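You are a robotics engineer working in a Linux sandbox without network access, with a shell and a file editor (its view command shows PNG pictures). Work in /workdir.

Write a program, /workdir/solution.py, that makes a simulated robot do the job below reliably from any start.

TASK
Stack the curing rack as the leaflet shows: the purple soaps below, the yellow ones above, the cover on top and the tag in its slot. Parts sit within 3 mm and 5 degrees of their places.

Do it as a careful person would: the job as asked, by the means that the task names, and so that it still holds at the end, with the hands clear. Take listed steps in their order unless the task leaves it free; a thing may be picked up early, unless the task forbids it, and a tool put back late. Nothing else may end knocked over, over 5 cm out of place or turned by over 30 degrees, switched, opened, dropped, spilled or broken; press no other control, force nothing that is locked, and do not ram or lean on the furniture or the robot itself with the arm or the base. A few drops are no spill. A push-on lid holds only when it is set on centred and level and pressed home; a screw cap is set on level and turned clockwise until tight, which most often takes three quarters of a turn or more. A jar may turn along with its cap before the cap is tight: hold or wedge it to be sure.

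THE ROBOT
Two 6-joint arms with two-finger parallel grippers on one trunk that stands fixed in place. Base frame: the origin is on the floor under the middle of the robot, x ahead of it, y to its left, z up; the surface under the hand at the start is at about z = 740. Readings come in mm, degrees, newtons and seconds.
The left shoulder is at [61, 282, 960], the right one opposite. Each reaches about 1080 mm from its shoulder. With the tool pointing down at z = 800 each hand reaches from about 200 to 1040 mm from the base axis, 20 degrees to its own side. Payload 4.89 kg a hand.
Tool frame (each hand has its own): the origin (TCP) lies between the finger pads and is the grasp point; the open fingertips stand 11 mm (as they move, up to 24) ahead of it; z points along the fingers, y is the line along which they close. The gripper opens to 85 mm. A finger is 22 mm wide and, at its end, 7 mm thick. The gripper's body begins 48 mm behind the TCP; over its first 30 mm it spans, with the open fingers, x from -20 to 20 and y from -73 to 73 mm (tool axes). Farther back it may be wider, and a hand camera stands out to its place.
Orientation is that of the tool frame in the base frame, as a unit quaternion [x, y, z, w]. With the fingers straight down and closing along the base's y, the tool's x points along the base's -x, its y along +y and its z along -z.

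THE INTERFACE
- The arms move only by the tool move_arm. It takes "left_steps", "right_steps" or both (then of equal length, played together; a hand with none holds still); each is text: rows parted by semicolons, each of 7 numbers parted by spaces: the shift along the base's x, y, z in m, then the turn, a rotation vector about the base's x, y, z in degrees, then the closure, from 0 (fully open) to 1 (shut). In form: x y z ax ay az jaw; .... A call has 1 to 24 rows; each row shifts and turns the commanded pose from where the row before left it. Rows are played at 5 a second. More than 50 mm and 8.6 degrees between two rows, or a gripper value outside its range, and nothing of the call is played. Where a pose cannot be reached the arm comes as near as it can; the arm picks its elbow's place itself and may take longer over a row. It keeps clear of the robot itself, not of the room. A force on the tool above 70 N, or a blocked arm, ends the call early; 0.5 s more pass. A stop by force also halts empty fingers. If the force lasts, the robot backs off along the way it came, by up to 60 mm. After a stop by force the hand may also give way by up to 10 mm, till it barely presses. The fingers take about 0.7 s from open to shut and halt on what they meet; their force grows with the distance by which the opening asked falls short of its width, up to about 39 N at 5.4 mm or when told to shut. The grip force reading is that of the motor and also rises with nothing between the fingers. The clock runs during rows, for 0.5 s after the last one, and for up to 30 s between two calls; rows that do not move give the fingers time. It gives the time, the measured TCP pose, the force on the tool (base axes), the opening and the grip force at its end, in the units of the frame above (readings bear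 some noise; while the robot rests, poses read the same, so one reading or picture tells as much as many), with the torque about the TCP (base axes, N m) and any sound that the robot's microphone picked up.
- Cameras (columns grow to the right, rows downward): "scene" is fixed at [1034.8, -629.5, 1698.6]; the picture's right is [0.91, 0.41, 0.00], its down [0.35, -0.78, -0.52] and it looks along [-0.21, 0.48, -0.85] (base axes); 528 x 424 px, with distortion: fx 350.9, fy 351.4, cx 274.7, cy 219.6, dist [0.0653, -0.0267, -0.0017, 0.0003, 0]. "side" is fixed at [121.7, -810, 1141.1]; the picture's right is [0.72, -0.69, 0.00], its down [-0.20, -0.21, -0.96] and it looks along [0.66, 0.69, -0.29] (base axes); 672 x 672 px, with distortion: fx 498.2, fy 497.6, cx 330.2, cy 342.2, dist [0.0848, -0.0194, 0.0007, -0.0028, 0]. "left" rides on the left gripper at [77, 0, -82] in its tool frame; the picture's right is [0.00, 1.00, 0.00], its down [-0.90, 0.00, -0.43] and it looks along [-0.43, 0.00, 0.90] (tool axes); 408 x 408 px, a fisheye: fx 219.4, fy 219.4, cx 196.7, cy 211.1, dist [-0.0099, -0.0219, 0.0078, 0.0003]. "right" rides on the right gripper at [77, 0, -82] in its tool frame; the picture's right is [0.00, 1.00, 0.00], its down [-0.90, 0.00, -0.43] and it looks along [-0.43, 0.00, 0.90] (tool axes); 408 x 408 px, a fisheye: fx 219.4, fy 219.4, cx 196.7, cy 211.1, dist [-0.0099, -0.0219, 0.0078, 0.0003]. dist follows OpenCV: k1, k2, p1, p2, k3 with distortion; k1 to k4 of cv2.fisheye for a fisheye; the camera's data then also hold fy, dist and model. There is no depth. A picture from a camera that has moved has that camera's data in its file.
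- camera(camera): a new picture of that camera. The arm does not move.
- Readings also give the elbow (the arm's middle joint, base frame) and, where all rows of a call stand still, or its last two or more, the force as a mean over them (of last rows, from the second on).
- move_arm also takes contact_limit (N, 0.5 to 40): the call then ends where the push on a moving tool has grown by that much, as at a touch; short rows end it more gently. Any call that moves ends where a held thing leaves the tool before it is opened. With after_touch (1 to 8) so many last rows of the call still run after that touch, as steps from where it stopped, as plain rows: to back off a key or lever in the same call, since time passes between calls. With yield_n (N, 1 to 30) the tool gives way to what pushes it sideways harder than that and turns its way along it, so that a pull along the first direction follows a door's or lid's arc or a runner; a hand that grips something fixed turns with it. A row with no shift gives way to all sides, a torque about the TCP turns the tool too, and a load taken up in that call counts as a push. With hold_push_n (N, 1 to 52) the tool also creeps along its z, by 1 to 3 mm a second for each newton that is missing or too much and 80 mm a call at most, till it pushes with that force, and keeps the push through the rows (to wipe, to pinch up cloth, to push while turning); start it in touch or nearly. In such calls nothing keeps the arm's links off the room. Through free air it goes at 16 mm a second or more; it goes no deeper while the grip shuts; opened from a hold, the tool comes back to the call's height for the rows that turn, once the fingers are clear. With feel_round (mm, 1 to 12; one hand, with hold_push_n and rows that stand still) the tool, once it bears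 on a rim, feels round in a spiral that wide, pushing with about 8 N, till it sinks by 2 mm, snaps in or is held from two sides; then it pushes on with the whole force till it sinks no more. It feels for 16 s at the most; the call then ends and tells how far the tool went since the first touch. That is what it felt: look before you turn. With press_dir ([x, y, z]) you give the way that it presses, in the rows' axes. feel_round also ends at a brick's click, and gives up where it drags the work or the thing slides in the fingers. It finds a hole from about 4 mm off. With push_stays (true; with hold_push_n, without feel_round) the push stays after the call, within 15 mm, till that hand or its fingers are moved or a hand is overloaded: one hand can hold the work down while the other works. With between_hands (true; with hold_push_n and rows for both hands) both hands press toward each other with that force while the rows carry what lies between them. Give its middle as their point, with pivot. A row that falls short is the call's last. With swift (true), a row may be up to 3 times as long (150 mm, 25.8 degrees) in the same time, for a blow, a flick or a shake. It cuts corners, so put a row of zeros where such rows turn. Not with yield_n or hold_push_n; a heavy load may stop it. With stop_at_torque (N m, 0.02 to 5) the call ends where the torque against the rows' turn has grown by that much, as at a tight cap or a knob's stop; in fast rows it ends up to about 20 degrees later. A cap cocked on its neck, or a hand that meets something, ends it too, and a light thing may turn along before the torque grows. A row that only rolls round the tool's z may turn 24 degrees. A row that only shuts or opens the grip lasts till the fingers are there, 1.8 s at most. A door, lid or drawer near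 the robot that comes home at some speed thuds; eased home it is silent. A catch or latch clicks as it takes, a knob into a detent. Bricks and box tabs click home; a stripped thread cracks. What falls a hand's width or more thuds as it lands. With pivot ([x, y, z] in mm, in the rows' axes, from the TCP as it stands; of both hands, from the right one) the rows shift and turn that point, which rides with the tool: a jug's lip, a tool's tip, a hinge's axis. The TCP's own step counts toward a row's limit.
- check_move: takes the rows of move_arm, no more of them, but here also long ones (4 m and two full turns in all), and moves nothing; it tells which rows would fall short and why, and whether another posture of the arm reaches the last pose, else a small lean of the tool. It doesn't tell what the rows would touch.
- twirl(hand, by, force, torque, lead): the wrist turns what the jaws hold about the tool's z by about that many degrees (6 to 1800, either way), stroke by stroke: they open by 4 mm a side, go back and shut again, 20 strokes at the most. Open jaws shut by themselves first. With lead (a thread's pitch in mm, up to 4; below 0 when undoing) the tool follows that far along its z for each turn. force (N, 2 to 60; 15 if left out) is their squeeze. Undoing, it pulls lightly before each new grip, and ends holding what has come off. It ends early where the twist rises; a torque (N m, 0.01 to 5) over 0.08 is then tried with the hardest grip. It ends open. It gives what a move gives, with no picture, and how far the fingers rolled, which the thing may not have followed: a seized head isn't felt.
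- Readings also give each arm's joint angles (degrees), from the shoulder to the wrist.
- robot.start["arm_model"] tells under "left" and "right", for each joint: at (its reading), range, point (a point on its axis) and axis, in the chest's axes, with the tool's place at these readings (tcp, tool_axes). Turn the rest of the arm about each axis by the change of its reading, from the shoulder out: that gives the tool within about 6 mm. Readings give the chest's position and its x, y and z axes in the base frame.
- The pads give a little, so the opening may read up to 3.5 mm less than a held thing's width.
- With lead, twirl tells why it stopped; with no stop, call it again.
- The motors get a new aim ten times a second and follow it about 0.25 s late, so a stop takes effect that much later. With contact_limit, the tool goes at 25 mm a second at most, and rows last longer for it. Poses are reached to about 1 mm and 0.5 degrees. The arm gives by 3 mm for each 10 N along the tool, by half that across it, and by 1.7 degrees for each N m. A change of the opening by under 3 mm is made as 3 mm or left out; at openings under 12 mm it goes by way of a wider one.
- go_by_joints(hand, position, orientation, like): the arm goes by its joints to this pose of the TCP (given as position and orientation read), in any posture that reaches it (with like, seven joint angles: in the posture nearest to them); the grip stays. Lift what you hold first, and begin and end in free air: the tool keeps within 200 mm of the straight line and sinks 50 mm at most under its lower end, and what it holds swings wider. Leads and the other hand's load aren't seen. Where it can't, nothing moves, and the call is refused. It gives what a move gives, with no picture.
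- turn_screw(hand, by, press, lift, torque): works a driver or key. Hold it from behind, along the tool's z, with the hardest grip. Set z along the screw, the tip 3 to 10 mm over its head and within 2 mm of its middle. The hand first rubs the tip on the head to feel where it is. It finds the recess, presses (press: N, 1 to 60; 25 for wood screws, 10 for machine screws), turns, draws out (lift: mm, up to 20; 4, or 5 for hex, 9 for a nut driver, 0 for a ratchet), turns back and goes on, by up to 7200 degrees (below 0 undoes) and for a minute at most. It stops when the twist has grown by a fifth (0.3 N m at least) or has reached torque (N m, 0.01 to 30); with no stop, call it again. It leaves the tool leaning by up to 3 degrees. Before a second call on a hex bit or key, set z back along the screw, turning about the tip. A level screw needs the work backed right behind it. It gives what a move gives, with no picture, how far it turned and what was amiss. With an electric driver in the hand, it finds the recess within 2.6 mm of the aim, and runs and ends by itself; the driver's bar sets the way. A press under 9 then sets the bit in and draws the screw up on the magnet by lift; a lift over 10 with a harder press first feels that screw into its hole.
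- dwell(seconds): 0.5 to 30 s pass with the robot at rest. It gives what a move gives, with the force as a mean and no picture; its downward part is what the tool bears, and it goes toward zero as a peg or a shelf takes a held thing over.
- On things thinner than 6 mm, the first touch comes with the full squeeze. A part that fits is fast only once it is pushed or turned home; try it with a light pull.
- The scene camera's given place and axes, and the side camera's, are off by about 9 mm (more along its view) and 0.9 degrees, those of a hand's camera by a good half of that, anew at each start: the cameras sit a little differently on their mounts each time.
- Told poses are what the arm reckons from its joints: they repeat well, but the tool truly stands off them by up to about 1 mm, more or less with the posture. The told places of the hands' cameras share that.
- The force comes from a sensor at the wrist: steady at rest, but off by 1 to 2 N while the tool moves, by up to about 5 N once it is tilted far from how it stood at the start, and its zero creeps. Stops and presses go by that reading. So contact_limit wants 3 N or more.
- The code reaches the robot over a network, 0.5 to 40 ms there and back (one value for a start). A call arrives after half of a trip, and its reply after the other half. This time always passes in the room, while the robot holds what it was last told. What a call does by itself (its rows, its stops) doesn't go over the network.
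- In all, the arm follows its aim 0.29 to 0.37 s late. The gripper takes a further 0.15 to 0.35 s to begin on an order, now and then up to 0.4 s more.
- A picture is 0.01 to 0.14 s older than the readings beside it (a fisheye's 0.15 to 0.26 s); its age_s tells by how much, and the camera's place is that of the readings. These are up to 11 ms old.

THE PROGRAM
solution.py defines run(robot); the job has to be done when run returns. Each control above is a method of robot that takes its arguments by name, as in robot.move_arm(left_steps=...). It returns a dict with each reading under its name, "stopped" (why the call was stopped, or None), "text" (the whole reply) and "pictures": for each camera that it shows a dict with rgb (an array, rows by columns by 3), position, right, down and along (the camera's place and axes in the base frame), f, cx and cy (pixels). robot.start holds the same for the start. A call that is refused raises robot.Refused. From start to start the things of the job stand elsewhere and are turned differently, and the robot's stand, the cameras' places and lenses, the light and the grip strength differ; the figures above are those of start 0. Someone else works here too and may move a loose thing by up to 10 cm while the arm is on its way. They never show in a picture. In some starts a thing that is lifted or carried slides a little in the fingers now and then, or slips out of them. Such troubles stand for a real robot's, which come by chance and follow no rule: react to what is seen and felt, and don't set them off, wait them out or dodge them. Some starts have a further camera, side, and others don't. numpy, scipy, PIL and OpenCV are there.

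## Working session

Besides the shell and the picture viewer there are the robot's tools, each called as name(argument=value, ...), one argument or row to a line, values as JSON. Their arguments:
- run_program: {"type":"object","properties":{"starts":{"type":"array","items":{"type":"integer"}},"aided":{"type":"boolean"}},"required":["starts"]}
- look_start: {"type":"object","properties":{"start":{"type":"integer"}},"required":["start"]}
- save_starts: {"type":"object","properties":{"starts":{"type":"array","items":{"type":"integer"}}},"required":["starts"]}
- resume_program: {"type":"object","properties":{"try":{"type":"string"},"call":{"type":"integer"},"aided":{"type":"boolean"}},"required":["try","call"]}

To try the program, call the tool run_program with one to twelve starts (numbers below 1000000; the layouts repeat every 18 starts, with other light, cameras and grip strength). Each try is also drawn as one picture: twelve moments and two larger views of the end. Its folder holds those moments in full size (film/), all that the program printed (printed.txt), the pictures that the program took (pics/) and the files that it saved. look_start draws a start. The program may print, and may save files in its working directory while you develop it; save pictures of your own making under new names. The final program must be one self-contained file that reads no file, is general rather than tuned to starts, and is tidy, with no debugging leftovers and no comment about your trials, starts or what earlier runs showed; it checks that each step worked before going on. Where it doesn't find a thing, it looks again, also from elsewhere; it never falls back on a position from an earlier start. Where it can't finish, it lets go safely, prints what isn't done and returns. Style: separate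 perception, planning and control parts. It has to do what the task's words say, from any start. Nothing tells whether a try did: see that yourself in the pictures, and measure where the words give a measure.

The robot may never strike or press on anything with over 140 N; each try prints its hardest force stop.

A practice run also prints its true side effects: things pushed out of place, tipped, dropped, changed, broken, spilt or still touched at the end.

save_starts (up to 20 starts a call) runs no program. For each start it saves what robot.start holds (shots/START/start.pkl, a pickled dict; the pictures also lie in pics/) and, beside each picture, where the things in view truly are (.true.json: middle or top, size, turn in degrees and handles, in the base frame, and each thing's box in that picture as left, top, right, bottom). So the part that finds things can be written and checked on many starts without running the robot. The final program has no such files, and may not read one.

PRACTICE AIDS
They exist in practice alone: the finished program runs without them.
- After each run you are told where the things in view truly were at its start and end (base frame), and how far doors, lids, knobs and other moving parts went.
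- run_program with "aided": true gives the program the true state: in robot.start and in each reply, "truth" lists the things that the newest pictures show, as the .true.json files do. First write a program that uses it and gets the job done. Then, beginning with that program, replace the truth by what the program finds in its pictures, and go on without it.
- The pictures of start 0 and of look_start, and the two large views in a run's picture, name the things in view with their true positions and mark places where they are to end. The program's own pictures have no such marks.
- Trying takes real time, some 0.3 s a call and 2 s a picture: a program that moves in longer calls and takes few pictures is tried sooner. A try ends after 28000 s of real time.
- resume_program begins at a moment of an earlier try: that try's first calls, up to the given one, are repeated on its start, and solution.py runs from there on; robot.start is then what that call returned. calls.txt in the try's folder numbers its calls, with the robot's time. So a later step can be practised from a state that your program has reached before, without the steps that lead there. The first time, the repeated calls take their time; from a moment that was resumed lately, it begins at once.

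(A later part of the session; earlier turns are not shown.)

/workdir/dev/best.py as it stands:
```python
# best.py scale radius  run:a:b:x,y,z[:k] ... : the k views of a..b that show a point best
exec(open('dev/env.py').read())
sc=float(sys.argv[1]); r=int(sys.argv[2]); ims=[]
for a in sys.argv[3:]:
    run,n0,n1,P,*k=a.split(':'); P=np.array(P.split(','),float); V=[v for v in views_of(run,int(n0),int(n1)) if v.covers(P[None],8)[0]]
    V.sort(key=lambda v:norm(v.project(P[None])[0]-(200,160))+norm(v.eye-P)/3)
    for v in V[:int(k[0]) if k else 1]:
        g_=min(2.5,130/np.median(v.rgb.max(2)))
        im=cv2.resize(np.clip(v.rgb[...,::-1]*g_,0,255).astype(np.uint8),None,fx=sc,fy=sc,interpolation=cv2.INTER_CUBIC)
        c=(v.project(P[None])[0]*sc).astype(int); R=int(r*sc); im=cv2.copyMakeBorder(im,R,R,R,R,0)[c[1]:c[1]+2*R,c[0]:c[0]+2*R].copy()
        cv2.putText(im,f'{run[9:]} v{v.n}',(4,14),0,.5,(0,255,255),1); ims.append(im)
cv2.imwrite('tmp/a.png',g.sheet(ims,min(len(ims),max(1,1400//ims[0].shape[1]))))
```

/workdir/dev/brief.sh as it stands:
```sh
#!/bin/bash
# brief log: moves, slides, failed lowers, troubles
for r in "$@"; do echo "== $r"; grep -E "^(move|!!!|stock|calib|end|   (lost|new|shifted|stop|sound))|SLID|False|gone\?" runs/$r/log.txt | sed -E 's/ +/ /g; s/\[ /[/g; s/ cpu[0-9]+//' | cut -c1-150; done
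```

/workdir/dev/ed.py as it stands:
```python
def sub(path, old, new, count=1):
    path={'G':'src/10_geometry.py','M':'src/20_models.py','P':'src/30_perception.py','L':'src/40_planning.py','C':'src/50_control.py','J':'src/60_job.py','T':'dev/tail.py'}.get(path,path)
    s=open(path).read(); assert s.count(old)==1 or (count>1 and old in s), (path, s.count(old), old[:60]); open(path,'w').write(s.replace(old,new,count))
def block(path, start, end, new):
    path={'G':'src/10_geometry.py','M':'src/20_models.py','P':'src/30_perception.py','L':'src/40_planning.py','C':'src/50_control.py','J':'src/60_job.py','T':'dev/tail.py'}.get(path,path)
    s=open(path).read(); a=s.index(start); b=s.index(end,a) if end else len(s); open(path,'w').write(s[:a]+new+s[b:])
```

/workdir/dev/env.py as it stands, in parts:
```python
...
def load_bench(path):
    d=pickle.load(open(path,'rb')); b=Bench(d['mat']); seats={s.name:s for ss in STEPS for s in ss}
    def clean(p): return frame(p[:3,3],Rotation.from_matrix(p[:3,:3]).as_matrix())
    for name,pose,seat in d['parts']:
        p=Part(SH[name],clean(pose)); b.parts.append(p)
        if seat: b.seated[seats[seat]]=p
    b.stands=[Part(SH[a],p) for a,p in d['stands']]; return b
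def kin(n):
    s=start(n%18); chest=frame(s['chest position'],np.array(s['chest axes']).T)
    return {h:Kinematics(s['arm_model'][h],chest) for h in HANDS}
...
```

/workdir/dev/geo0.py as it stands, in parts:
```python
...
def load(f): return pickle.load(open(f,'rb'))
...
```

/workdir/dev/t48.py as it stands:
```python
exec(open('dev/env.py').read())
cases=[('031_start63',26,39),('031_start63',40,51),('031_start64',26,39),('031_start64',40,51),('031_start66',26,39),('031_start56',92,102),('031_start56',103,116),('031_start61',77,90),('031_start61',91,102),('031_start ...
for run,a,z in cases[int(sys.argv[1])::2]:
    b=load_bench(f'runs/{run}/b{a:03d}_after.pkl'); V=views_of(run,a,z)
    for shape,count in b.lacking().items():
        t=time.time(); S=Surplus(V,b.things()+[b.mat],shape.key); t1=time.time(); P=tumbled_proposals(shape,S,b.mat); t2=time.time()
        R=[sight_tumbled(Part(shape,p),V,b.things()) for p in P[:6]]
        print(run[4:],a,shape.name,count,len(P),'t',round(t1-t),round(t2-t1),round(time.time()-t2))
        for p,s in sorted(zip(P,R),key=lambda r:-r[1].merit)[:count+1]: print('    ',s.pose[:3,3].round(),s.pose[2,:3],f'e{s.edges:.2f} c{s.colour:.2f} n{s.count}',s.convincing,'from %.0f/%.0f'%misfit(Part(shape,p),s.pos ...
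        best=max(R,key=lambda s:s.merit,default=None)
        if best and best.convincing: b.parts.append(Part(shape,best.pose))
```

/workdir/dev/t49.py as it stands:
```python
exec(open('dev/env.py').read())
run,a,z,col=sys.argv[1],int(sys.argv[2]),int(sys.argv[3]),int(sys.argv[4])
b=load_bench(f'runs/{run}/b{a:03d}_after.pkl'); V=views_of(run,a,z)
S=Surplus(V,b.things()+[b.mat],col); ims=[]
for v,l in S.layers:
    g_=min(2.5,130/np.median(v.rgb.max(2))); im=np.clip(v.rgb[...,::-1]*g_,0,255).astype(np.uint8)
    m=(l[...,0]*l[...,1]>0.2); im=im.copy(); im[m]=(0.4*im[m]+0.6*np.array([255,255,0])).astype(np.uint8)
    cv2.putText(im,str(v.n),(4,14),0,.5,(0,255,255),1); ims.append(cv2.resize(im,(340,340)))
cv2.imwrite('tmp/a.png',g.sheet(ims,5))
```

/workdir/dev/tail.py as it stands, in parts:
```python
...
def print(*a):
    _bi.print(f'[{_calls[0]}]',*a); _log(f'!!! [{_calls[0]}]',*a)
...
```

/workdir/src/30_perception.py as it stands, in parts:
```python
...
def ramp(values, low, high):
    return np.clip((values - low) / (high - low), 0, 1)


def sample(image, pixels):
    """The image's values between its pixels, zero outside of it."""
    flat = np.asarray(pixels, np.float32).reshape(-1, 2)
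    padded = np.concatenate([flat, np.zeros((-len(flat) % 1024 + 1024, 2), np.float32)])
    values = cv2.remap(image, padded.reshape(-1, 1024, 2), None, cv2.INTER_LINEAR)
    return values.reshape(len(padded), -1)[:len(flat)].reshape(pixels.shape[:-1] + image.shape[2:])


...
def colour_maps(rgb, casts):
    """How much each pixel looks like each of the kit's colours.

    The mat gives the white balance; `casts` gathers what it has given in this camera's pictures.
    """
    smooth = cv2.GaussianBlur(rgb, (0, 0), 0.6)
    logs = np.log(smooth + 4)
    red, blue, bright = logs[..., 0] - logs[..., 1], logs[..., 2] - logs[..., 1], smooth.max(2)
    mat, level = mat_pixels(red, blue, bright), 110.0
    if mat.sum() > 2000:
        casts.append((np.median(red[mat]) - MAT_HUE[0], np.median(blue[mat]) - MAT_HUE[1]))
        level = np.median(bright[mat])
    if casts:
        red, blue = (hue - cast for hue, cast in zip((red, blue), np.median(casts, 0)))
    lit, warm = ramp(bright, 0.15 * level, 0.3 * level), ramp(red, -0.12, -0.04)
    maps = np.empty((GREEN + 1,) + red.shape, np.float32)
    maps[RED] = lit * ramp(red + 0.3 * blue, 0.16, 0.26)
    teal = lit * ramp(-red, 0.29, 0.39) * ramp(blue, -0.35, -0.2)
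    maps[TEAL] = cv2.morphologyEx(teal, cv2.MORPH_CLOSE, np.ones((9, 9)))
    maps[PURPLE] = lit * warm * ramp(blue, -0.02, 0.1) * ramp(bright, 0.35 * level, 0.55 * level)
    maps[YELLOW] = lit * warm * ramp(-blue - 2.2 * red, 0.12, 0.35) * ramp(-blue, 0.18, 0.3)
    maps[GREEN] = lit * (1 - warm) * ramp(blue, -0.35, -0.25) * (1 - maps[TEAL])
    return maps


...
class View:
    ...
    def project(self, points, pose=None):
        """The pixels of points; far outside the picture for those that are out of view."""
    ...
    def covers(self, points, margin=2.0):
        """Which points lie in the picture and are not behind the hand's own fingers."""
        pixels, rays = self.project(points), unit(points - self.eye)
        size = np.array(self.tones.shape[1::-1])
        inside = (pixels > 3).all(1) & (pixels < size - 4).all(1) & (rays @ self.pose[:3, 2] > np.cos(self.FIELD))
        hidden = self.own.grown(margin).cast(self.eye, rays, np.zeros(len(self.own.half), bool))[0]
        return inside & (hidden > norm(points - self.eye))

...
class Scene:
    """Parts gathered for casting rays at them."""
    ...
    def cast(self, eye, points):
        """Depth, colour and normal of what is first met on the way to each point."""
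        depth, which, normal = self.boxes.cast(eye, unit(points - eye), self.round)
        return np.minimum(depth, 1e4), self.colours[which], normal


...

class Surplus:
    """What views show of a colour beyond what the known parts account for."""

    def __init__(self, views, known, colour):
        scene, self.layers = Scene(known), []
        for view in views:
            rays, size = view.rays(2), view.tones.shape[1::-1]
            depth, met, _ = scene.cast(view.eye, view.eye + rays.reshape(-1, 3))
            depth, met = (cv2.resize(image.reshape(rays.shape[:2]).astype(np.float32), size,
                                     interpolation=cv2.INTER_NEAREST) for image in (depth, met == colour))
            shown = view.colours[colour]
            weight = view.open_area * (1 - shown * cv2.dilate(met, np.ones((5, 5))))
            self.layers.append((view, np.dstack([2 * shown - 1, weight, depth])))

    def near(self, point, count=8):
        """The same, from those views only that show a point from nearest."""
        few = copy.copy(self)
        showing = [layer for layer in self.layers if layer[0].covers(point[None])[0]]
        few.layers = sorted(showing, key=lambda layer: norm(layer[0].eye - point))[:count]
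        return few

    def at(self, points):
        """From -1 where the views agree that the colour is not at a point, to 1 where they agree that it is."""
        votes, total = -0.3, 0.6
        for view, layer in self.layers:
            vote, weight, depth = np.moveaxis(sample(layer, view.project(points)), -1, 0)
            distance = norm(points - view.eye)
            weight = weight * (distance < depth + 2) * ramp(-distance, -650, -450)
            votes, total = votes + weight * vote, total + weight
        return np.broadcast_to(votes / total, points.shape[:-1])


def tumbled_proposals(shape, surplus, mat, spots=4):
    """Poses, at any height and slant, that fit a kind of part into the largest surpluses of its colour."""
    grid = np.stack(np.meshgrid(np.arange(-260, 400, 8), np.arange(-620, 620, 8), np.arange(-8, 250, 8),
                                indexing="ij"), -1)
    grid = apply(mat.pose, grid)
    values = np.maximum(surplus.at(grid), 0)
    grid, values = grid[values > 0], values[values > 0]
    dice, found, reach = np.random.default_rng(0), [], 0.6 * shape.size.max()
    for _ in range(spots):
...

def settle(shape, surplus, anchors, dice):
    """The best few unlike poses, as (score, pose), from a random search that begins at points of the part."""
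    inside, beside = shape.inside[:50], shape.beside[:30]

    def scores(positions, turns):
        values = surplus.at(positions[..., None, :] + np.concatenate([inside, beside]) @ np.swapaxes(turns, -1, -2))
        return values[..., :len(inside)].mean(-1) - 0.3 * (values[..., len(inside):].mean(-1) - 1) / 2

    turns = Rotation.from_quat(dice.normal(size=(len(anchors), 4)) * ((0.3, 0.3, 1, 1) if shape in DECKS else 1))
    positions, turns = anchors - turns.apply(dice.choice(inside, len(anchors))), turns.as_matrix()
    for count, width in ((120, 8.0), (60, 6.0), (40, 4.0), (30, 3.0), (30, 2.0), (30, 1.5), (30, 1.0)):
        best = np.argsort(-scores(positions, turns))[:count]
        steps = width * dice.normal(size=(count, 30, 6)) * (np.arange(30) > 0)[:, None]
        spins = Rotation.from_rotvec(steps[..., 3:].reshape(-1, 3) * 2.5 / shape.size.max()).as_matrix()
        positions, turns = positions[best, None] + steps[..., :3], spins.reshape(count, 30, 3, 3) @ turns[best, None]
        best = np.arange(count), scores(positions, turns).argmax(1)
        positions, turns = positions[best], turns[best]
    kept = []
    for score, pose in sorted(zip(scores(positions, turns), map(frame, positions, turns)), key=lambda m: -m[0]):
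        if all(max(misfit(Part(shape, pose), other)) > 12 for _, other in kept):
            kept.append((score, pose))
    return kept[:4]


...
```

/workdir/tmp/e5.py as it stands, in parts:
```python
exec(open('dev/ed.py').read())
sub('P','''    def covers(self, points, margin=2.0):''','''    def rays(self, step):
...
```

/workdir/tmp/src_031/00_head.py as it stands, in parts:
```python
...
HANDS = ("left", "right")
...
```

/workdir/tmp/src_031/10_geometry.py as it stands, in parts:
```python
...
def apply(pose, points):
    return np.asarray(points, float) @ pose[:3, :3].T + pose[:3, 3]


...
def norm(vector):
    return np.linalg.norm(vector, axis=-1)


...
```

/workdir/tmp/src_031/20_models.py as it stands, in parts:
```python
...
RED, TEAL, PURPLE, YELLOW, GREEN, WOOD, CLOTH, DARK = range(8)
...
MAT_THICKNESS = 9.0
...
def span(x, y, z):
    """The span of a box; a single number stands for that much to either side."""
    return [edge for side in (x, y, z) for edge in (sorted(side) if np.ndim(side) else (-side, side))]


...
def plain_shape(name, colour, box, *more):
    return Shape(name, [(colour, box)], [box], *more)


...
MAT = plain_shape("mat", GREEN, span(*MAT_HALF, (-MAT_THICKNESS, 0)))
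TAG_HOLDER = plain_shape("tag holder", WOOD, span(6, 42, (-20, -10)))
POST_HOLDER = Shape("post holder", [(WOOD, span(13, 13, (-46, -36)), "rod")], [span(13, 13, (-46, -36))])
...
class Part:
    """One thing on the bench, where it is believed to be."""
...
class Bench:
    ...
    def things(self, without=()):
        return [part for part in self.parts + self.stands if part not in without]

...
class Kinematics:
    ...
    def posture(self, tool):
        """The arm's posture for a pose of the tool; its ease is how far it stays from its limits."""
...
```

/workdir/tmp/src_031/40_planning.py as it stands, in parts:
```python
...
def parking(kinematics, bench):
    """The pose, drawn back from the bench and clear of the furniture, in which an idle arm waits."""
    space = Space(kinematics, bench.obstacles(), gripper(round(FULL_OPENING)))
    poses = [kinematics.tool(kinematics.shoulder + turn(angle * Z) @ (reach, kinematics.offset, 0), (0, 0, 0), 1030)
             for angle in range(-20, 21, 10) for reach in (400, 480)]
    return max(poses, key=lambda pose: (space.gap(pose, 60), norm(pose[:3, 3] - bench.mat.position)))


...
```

View /workdir/tmp/a.png

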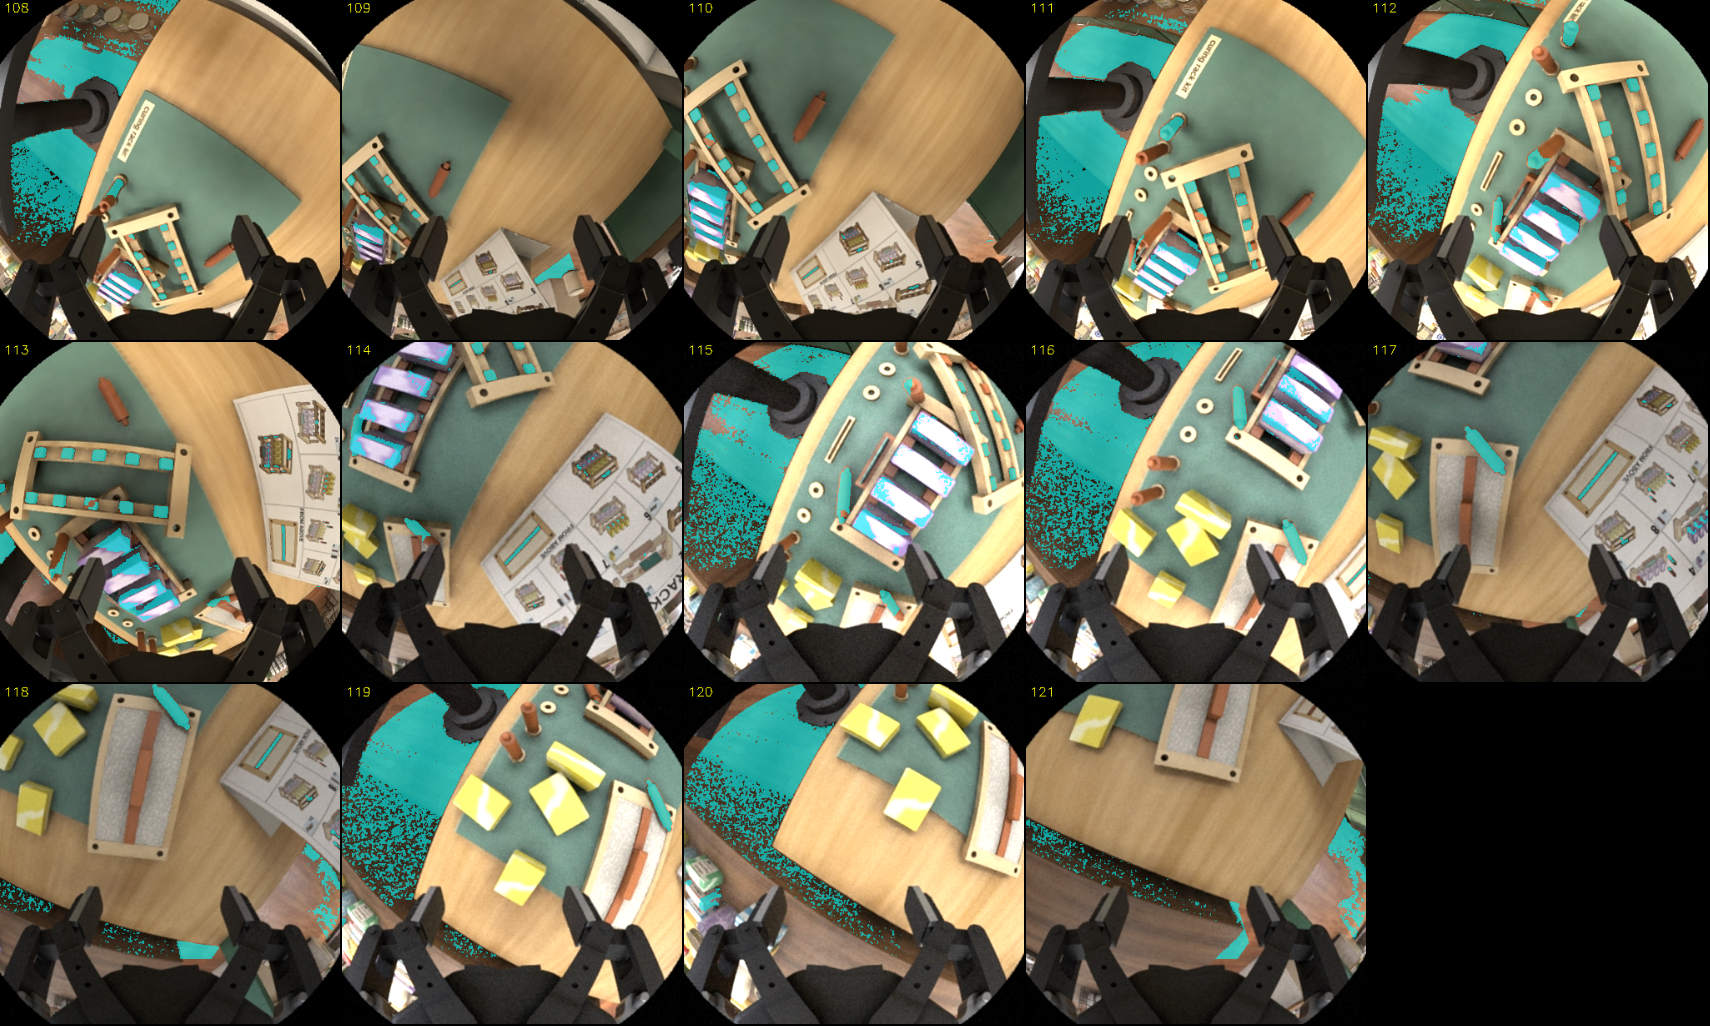

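```bash
cd /workdir && python3 - <<'E'
exec(open('dev/ed.py').read())
sub('P',"    maps[RED] = lit * ramp(red + 0.3 * blue, 0.16, 0.26)\n","    maps[RED] = lit * ramp(red + 0.3 * blue, 0.16, 0.26) * ramp(-blue, -0.1, 0.0)\n")
sub('M','''TAG_HOLDER = plain_shape(''','''WORKTOP = plain_shape("worktop", WOOD, span((-200, 215), 615, (-60, -MAT_THICKNESS)))
TAG_HOLDER = plain_shape(''')
block('P','class Surplus:','def settle(','''class Surplus:
    """What views show of a colour, over the bench, beyond what the known things account for."""

    def __init__(self, views, bench, colour):
        scene, self.layers = Scene(bench.things() + [bench.mat, Part(WORKTOP, bench.mat.pose)]), []
        for view in views:
            rays, size = view.rays(2), view.tones.shape[1::-1]
            depth, met, _ = scene.cast(view.eye, view.eye + rays.reshape(-1, 3))
            depth, met = (cv2.resize(image.reshape(rays.shape[:2]).astype(np.float32), size,
                                     interpolation=cv2.INTER_NEAREST) for image in (depth, met == colour))
            shown = view.colours[colour]
            weight = view.open_area * (depth < 1000) * (1 - shown * cv2.dilate(met, np.ones((5, 5))))
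            self.layers.append((view, np.dstack([2 * shown - 1, weight, depth])))

    def near(self, point, count=8):
        """The same, from those views only that show a point from nearest."""
        few = copy.copy(self)
        showing = [layer for layer in self.layers if layer[0].covers(point[None])[0]]
        few.layers = sorted(showing, key=lambda layer: norm(layer[0].eye - point))[:count]
        return few

    def at(self, points):
        """From -1 where the views agree that the colour is not at a point, to 1 where they agree that it is."""
        votes, total = -1.0, 1.0
        for view, layer in self.layers:
            vote, weight, depth = np.moveaxis(sample(layer, view.project(points)), -1, 0)
            distance = norm(points - view.eye)
            weight = weight * (distance < depth + 2) * ramp(-distance, -650, -450)
            votes, total = votes + weight * vote, total + weight
        return np.broadcast_to(votes / total, points.shape[:-1])


def tumbled_proposals(shape, surplus, mat, spots=4):
    """Poses, at any height and slant, that fit a kind of part into the largest surpluses of its colour."""
    grid = apply(mat.pose, np.mgrid[-220:240:6, -610:610:6, -6:230:6].reshape(3, -1).T)
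    values = np.maximum(surplus.at(grid), 0)
    grid, values = grid[values > 0], values[values > 0]
    dice, found, reach = np.random.default_rng(0), [], 0.6 * shape.size.max()
    for _ in range(spots):
        if values.sum() < 1:
            break
        centres = grid[dice.choice(len(grid), 200, p=values / values.sum())]
        spot = max(centres, key=lambda centre: values @ (norm(grid - centre) < reach))
        inside = norm(grid - spot) < reach
        anchors = dice.choice(grid[inside], 6000, p=values[inside] / values[inside].sum())
        found += settle(shape, surplus.near(spot), anchors, dice)
        grid, values = grid[~inside], values[~inside]
    return [pose for score, pose in sorted(found, key=lambda match: -match[0])]


''')
s=open('dev/t48.py').read().replace("b.things()+[b.mat],shape.key","b,shape.key"); open('dev/t48.py','w').write(s)
s=open('dev/t49.py').read().replace("b.things()+[b.mat],col","b,col"); open('dev/t49.py','w').write(s)
E
(timeout 560 python3 dev/t48.py 0 > tmp/o1.txt 2>&1 & timeout 560 python3 dev/t48.py 1 > tmp/o2.txt 2>&1; wait); cat tmp/o1.txt tmp/o2.txt
```

```text
start63 26 tag 1 8 t 2 5 5
     [797. -28. 782.] [-1.   -0.02 -0.07] e0.78 c0.94 n835 True from 3/5
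     [797. -28. 782.] [ 1.   -0.02  0.06] e0.76 c0.94 n834 True from 2/3
start64 26 tag 1 0 t 2 2 0
start66 26 tag 1 8 t 2 4 4
     [741. -50. 791.] [ 0.22 -0.1   0.97] e0.54 c0.43 n632 True from 5/6
     [740. -50. 792.] [ 0.24  0.02 -0.97] e0.52 c0.45 n645 True from 4/2
start56 103 purple soap 1 16 t 2 9 5
     [631. 433. 806.] [-0.    0.56 -0.83] e0.55 c0.89 n744 True from 13/17
     [634. 430. 796.] [-0.01  0.13 -0.99] e0.50 c0.77 n840 True from 5/18
start61 91 purple soap 1 16 t 1 6 5
     [758.  11. 800.] [ 0.   -0.01 -1.  ] e0.84 c0.92 n1032 True from 3/10
     [758.  11. 800.] [-0.   -0.01  1.  ] e0.84 c0.92 n1032 True from 5/6
start50 92 purple soap 1 16 t 1 6 6
     [746.  98. 811.] [0.01 0.   1.  ] e0.80 c0.85 n1231 True from 12/4
     [746.  98. 811.] [ 0.01 -0.   -1.  ] e0.80 c0.85 n1231 True from 3/5
start58 135 tray 1 4 t 2 3 5
     [596. -26. 813.] [-0.89 -0.22 -0.39] e0.44 c0.44 n1382 False from 2/2
     [604.  60. 783.] [-0.89  0.15  0.42] e0.51 c-0.18 n345 False from 10/1
start53 122 tray 1 16 t 1 7 13
     [795.  90. 773.] [ 0.37 -0.    0.93] e0.80 c0.89 n4890 True from 2/4
     [795.  90. 773.] [ 0.36 -0.    0.93] e0.80 c0.89 n4890 True from 2/4
start53 122 post 3 7 t 1 6 5
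     [639. 193. 797.] [0.21 0.04 0.98] e0.89 c0.93 n680 True from 0/3
     [697.  43. 821.] [-0.15  0.23  0.96] e0.84 c0.95 n534 True from 14/9
     [ 865. -265.  782.] [-0.32  0.95  0.01] e0.76 c0.95 n867 True from 1/1
     [ 679. -135.  771.] [-0.88  0.29 -0.38] e0.74 c0.95 n826 True from 2/3
start63 40 tag 1 4 t 2 4 3
     [796. -28. 781.] [-1.   -0.    0.02] e0.71 c0.94 n849 True from 1/2
     [796. -28. 781.] [-1.    0.    0.04] e0.69 c0.94 n850 True from 2/16
start64 40 tag 1 4 t 2 3 3
     [746.  33. 790.] [ 0.02  0.17 -0.99] e0.63 c0.51 n601 True from 3/11
     [744.  34. 800.] [-0.23  0.13  0.96] e0.53 c0.45 n878 True from 6/12
start56 92 purple soap 1 16 t 2 8 5
     [635. 430. 804.] [0.15 0.33 0.93] e0.32 c0.83 n1187 False from 8/11
     [637. 431. 798.] [0.38 0.32 0.87] e0.31 c0.77 n1057 False from 3/4
start61 77 purple soap 1 16 t 2 8 6
     [759.  11. 800.] [-0.    0.01  1.  ] e0.85 c0.95 n1089 True from 13/21
     [759.  11. 800.] [0. 0. 1.] e0.85 c0.95 n1088 True from 14/17
start50 78 purple soap 1 16 t 2 7 6
     [745.  98. 811.] [-0.01 -0.    1.  ] e0.83 c0.84 n862 True from 6/14
     [745.  98. 811.] [-0.01  0.01 -1.  ] e0.83 c0.82 n1024 True from 3/13
start58 106 tray 1 4 t 1 4 8
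     [618.   9. 745.] [0.24 0.02 0.97] e0.27 c0.44 n2701 False from 4/1
     [627.  11. 771.] [-0.5   0.02  0.86] e0.26 c0.42 n2422 False from 2/0
start58 106 post 1 14 t 2 5 3
     [655. -34. 758.] [-0.86  0.51  0.  ] e0.70 c0.94 n420 True from 2/2
     [657. -37. 765.] [ 0.64 -0.67 -0.37] e0.58 c0.86 n497 True from 1/5
start53 108 tray 1 16 t 2 6 13
     [795.  90. 773.] [0.36 0.   0.93] e0.84 c0.92 n4399 True from 4/3
     [795.  90. 773.] [0.36 0.   0.93] e0.83 c0.91 n4419 True from 2/2
start53 108 post 3 8 t 1 6 3
     [639. 193. 796.] [-0.09 -0.19 -0.98] e0.80 c0.93 n384 True from 2/4
     [ 865. -265.  782.] [-0. -1.  0.] e0.70 c0.96 n783 True from 1/1
     [ 679. -136.  772.] [-0.01 -0.92 -0.38] e0.73 c0.90 n618 True from 3/5
     [ 679. -136.  772.] [0.21 0.91 0.37] e0.72 c0.87 n620 True from 4/8
```

```bash
cd /workdir && python3 dev/t49.py 031_start58 106 119 0; cp tmp/a.png tmp/b.png; python3 dev/best.py 3 70 031_start56:92:102:630,432,800:6 031_start56:103:116:630,432,800:6
```

```text
(no output)
```

View /workdir/tmp/b.png

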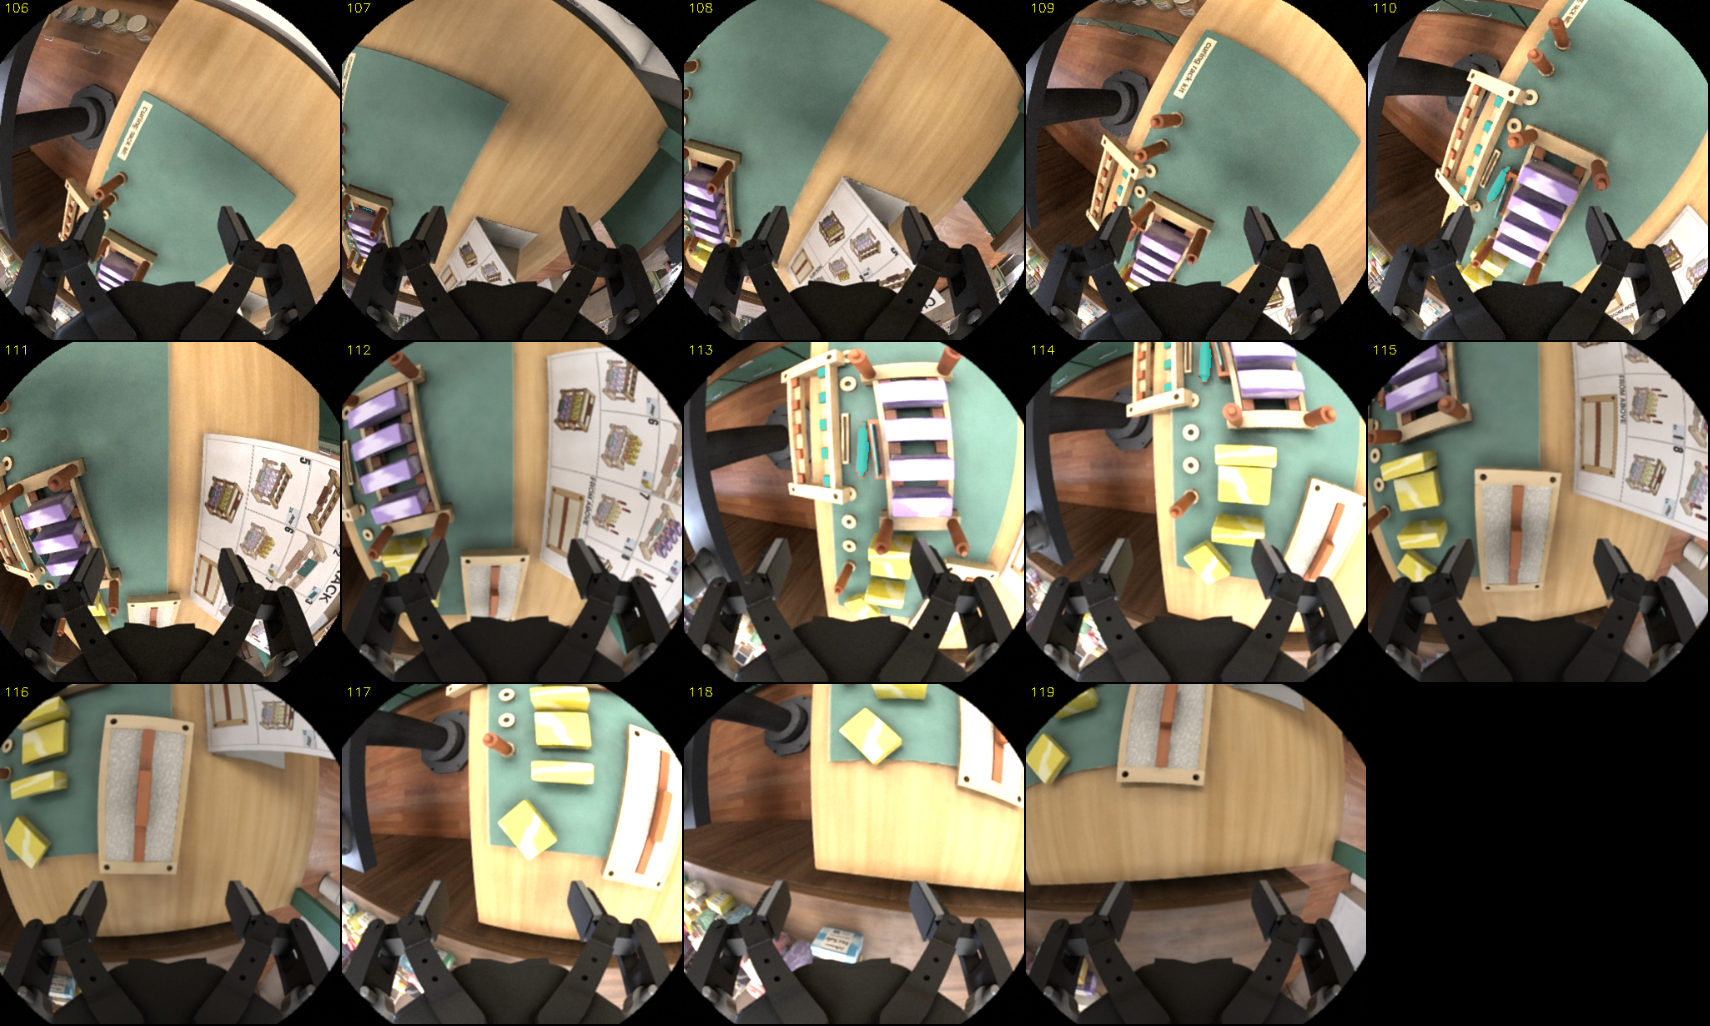

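View /workdir/tmp/a.png

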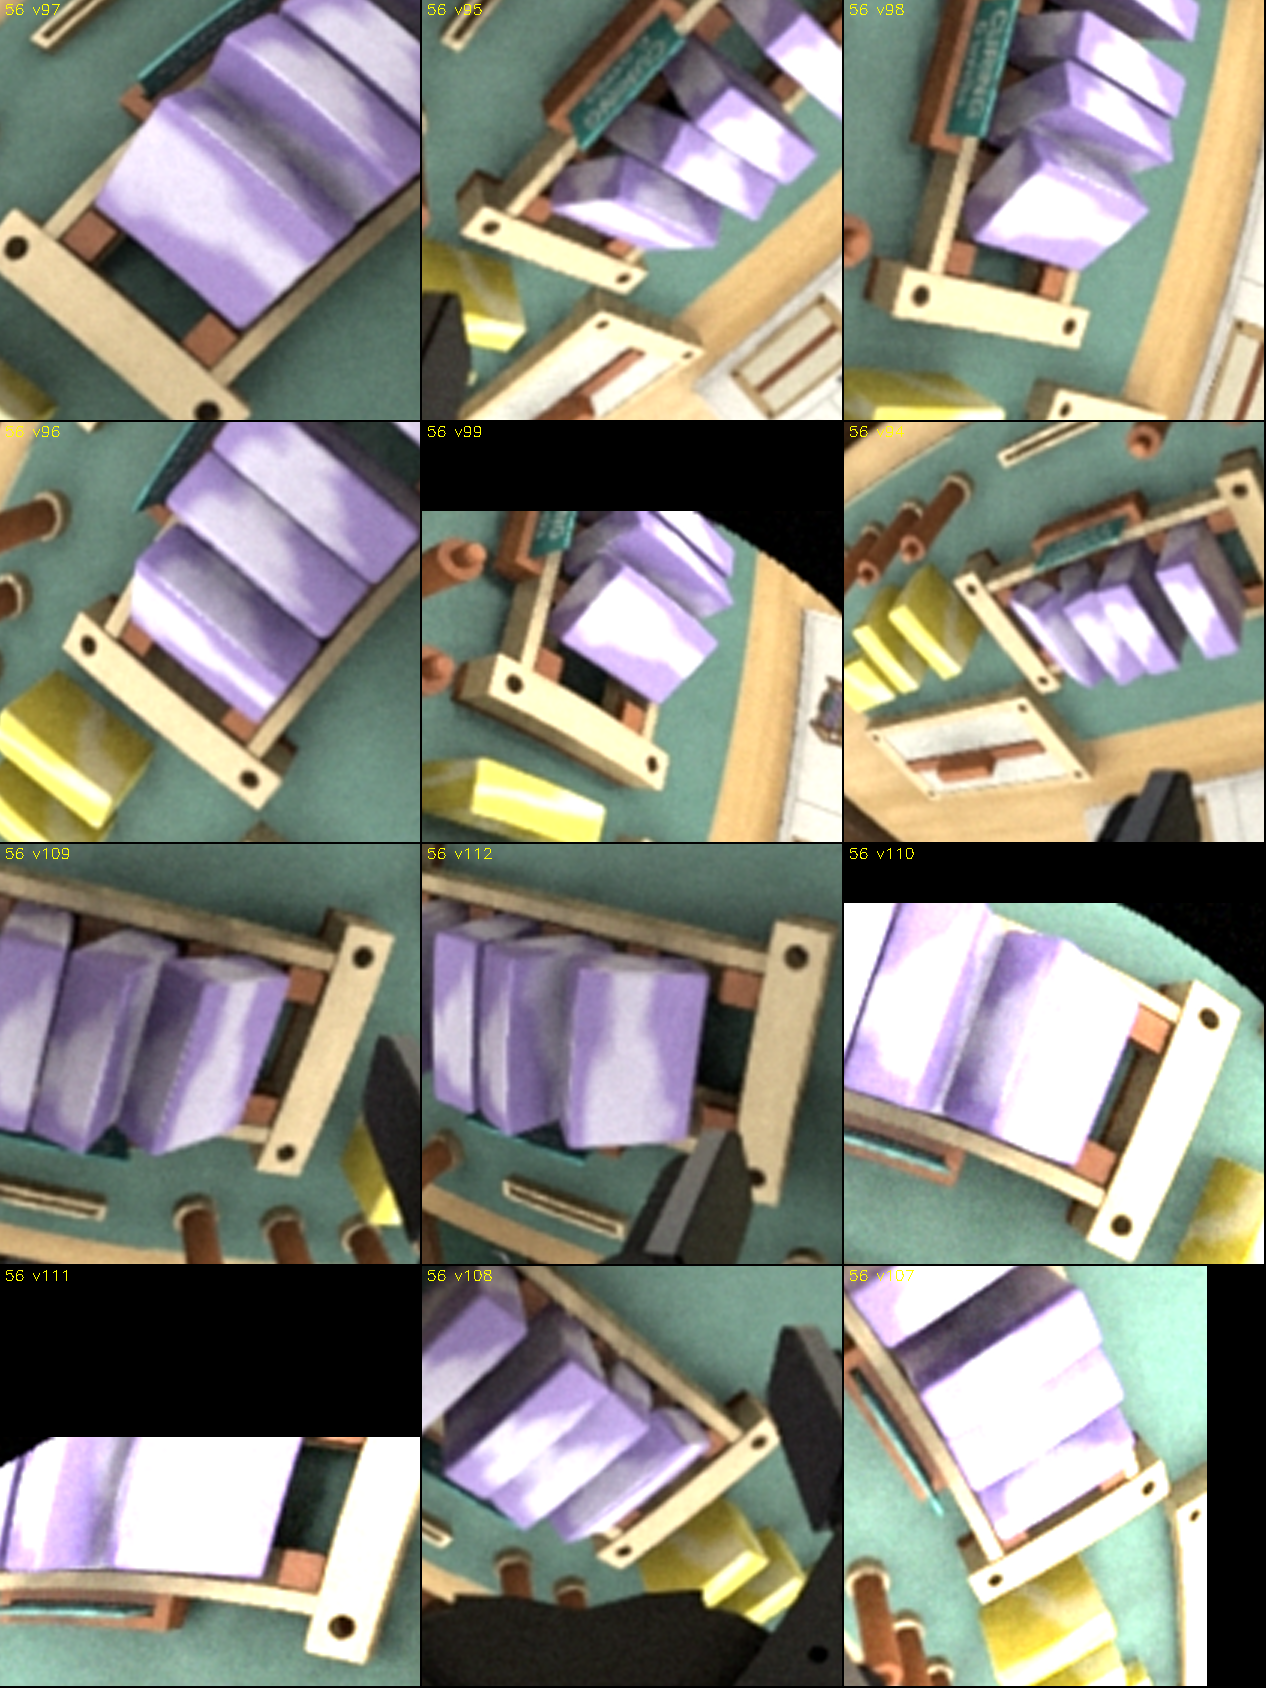

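```bash
cd /workdir && ls runs/031_start56 | grep -v "\.pkl" ; cat runs/031_start56/printed.txt | cut -c1-200; ls runs/031_start56/film | head -20; tail -3 runs/031_start56/calls.txt | cut -c1-200; for r in 031_start56 031_start63 031_start61; do dev/brief.sh $r | head -40; done
```

```text
calls.txt
film
film.png
log.txt
pics
printed.txt
solution.py
[46] Trouble: the tag slipped out of the fingers.
[95] Trouble: the tag slipped out of the fingers.
[141] Trouble: the tag is not where it was.
[295] Trouble: the purple soap slipped out of the fingers.
[349] Trouble: no purple soap can be brought to its place.
[402] Trouble: no purple soap can be brought to its place.
[455] Trouble: no purple soap can be brought to its place.
[508] Trouble: no purple soap can be brought to its place.
[561] Trouble: no purple soap can be brought to its place.
[563] Not done: purple soap 1, lower post 1, lower post 2, lower post 3, lower post 4, tray, yellow soap 1, yellow soap 2, yellow soap 3, yellow soap 4, upper post 1, upper post 2, upper post 3, upper
00_0s.png
01_44s.png
02_80s.png
03_166s.png
04_253s.png
05_370s.png
06_466s.png
07_645s.png
08_899s.png
09_1191s.png
10_1338s.png
11_1487s.png
561 1456.1 s camera
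562 1483.2 s move_arm
563 1486.9 s move_arm
== 031_start56
calibrated 0.86 10 [-3.24 -0.18 -12.82 -0.17 0.06 0.03]
stock [37] v0-16 lacking {} stands 9
move [37] t189 tag [496. 382. 769.] tag left 2.0 [-0. -0. -1.] [-0. -0. -1.]
 stop [46] stopped in row 8 (left hand): the held thing left the tool; the commanded pose is now the measured one
!!! [46] Trouble: the tag slipped out of the fingers.
stock [77] v19-32 lacking {} stands 9
 new tag [509. 395. 750.] [-1. -0. 0.]
move [77] t303 tag [509. 395. 750.] None left 75.0 [-0.41 -0.4 -0.82] [0.58 0.58 -0.57]
move [83] t325 tag [510. 396. 750.] None left 75.0 [-0.38 -0.43 -0.82] [0.58 0.58 -0.57]
!!! [95] Trouble: the tag slipped out of the fingers.
stock [119] v37-47 lacking {} stands 9
 new tag [506. 403. 750.] [-1. -0. 0.]
move [119] t441 tag [506. 403. 750.] None left 75.0 [-0.4 -0.41 -0.82] [0.58 0.58 -0.57]
move [138] t509 tag [496. 382. 769.] tag left 2.0 [-0.18 0.18 -0.97] [-0.18 0.18 -0.97]
!!! [141] Trouble: the tag is not where it was.
stock [171] v52-65 lacking {} stands 9
 lost tag [496. 382. 769.]
 new tag [475. 361. 750.] [-1. 0. -0.]
move [171] t581 tag [475. 361. 750.] tag left 75.0 [-0.5 -0.5 -0.71] [0.5 0.5 -0.71]
move [175] t600 tag [474. 359. 750.] tag left 75.0 [-0.46 -0.54 -0.71] [0.5 0.5 -0.71]
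move [200] t669 purple soap [436. 575. 778.] purple soap 4 left 26.0 [-0.17 -0.19 -0.97] [-0.18 -0.18 -0.97]
move [220] t713 purple soap [411. 653. 762.] purple soap 3 left 80.0 [-0.66 -0.24 -0.71] [-0.5 0.5 -0.71]
move [243] t774 purple soap [309. 761. 762.] purple soap 2 left 80.0 [-0.47 0.33 -0.82] [-0.58 0.58 -0.57]
move [264] t839 purple soap [241. 603. 762.] None left 58.0 [0.03 -0.57 -0.82] [-0.15 -0.55 -0.82]
move [280] t884 purple soap [368. 650. 762.] purple soap 1 left 80.0 [-0.79 0.21 -0.57] [-0.4 0.41 -0.82]
 sound [294] heard: thud
!!! [295] Trouble: the purple soap slipped out of the fingers.
 gone? v98 tag [546. 431. 785.] n866 l0.29
 gone? v96 purple soap [606. 456. 800.] n1191 l0.39
stock [320] v92-102 lacking {'purple soap': 1} stands 9
 gone? v109 tag [546. 431. 785.] n639 l0.07
 gone? v111 purple soap [606. 457. 800.] n1043 l0.47
stock [349] v103-116 lacking {'purple soap': 1} stands 9
!!! [349] Trouble: no purple soap can be brought to its place.
 gone? v123 tag [546. 431. 785.] n926 l0.28
 gone? v121 purple soap [606. 457. 800.] n1060 l0.45
stock [373] v117-127 lacking {'purple soap': 1} stands 9
 gone? v134 tag [546. 431. 785.] n639 l0.06
 gone? v136 purple soap [606. 457. 800.] n1044 l0.47
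== 031_start63
calibrated 0.86 10 [0.15 2.54 2.3 -0.49 0.18 -0.16]
calibrated 0.85 10 [2.49 1.09 -8.64 0.44 0.14 -0.13]
stock [59] v0-23 lacking {} stands 9
move [59] t316 tag [708. -27. 769.] tag left 2.0 [-0. -0. -1.] [-0. 0. -1.]
!!! [73] Trouble: the tag slipped out of the fingers.
stock [106] v26-39 lacking {'tag': 1} stands 9
 shifted yellow soap [801. -209. 776.] [0.9 2.1 1.9]
stock [135] v40-51 lacking {'tag': 1} stands 9
!!! [135] Trouble: no tag can be brought to its place.
stock [168] v52-65 lacking {'tag': 1} stands 9
stock [197] v66-77 lacking {'tag': 1} stands 9
!!! [197] Trouble: no tag can be brought to its place.
stock [230] v78-91 lacking {'tag': 1} stands 9
stock [259] v92-103 lacking {'tag': 1} stands 9
!!! [259] Trouble: no tag can be brought to its place.
stock [292] v104-117 lacking {'tag': 1} stands 9
stock [321] v118-129 lacking {'tag': 1} stands 9
!!! [321] Trouble: no tag can be brought to its place.
stock [354] v130-143 lacking {'tag': 1} stands 9
stock [383] v144-155 lacking {'tag': 1} stands 9
!!! [383] Trouble: no tag can be brought to its place.
!!! [384] Trouble: the right arm was stopped on its way: it fell short.
!!! [384] Not done: tag, purple soap 1, purple soap 2, purple soap 3, purple soap 4, lower post 1, lower post 2, lower post 3, lower post 4, tray, yel
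end 384 1373
== 031_start61
calibrated 0.87 10 [0.27 2.05 0.74 -0.42 0.3 0.49]
calibrated 0.87 10 [-2.1 -1.39 -4.85 -0.48 0.36 -0.06]
stock [57] v0-23 lacking {} stands 9
move [57] t299 tag [624. 35. 769.] tag right 2.0 [-0. 0. -1.] [-0. -0. -1.]
!!! [69] Trouble: the tag slipped out of the fingers.
stock [104] v26-39 lacking {} stands 10
 new tag [683. 34. 769.] [0. -0. 1.]
move [104] t445 tag [683. 34. 769.] tag left 75.0 [0.57 0.01 -0.82] [0.57 -0. -0.82]
!!! [113] Trouble: the fingers closed to 0.0 mm on the tag.
stock [141] v42-53 lacking {} stands 10
 shifted base [754. 35. 749.] [4.4 0.9 -0.5]
 lost tag [683. 35. 769.]
 new tag [667. 42. 750.] [-1. 0. -0.]
move [141] t539 tag [667. 42. 750.] None left 75.0 [-0. 0. -1.] [-0. -0. -1.]
move [160] t603 tag [896. 105. 750.] tag left 75.0 [0.36 0.61 -0.71] [0.71 -0. -0.71]
move [185] t677 purple soap [717. 335. 778.] purple soap 4 left 26.0 [-0. 0. -1.] [0. -0. -1.]
move [205] t724 purple soap [720. 197. 778.] purple soap 3 left 26.0 [0. 0. -1.] [0. -0. -1.]
 v69 hand purple soap: e0.99 c0.95 n124 SLID [-0.26 0. 5.47] [0. -0.35 -0. ]
move [225] t782 purple soap [714. 262. 762.] None left 58.0 [-0.26 -0.01 -0.97] [-0.26 0. -0.97]
 gone? v72 tray [856. 329. 749.] n97 l0.37
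move [240] t814 purple soap [721. 246. 762.] purple soap 2 left 80.0 [-0. -0.82 -0.57] [-0. -0.57 -0.82]
!!! [255] Trouble: the purple soap slipped out of the fingers.
 gone? v83 tag [698. 35. 785.] n800 l0.08
stock [287] v77-90 lacking {'purple soap': 1} stands 10
 gone? v95 tag [698. 36. 784.] n847 l0.49
stock [315] v91-102 lacking {'purple soap': 1} stands 10
move [315] t1045 purple soap [742. 438. 760.] None left 80.0 [0.58 0.08 -0.81] [-0.41 0.71 -0.57]
move [331] t1096 purple soap [722. 316. 778.] purple soap 1 left 26.0 [-0. -0. -1.] [0. -0. -1.]
!!! [352] Trouble: no purple soap can be brought to its place.
 gone? v117 tag [698. 35. 785.] n629 l0.10
stock [385] v111-124 lacking {'purple soap': 1} stands 10
 gone? v132 tag [698. 36. 784.] n842 l0.48
stock [413] v125-136 lacking {'purple soap': 1} stands 10
!!! [413] Trouble: no purple soap can be brought to its place.
 gone? v143 tag [698. 35. 785.] n630 l0.10
stock [445] v137-150 lacking {'purple soap': 1} stands 10
 gone? v155 tag [698. 36. 784.] n849 l0.48
stock [473] v151-162 lacking {'purple soap': 1} stands 10
!!! [473] Trouble: no purple soap can be brought to its place.
```

```bash
cd /workdir && tail -8 runs/031_start63/log.txt | cut -c1-250; tail -4 runs/031_start63/calls.txt; ls runs/031_start63/*.pkl | grep -v "/v\|/s" | tail -8; python3 - <<'E'
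exec(open('dev/env.py').read())
import glob
h=pickle.load(open(sorted(glob.glob('runs/031_start63/h*.pkl'))[-1],'rb')); b=load_bench(sorted(glob.glob('runs/031_start63/f*.pkl'))[-1]); K=kin(63)
for hand in HANDS:
    t=h[hand][0]; p=K[hand].posture(t); print(hand,t[:3,3],t[:3,2],p.angles,p.ease,p.wrist); pk=parking(K[hand],b); q=K[hand].posture(pk); print('  park',pk[:3,3],q.angles,q.ease)
E
```

```text
review v144 [] 
stock [383] v144-155 lacking {'tag': 1} stands 9
!!! [383] Trouble: no tag can be brought to its place.
   hand left [ 473.6  357.4 1025.5] [-0.    0.01 -1.  ] [-0.18  0.98  0.01] 85.2 None
   hand right [ 592.3 -463.1  941. ] [ 0.44  0.07 -0.89] [ 0.49 -0.85  0.18] 85.2 None
!!! [384] Trouble: the right arm was stopped on its way: it fell short.
!!! [384] Not done: tag, purple soap 1, purple soap 2, purple soap 3, purple soap 4, lower post 1, lower post 2, lower post 3, lower post 4, tray, yellow soap 1, yellow soap 2, yellow soap 3, yellow soap 4, upper post 1, upper post 2, upper post 3, u
end 384 1373
381 1042.7 s camera
382 1047.1 s move_arm
383 1047.1 s camera
384 1071.6 s move_arm
runs/031_start63/r052.pkl
runs/031_start63/r066.pkl
runs/031_start63/r078.pkl
runs/031_start63/r092.pkl
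runs/031_start63/r104.pkl
runs/031_start63/r118.pkl
runs/031_start63/r130.pkl
runs/031_start63/r144.pkl
left [ 473.6  357.4 1025.5] [-0.    0.01 -1.  ] [-0.06  0.69  0.86] 28.936477855659305 [ 474.35  354.56 1267.29]
  park [ 477.2   357.18 1030.  ] [-0. -0.  0.] 29.754370224078997
right [ 592.3 -463.1  941. ] [ 0.44  0.07 -0.89] [  22.4    14.7  -124.91] 17.090569723919486 [ 485.14 -479.08 1157.55]
  park [ 481.7 -431.2 1030. ] [-0. -0.  0.] 29.88003324400104
```

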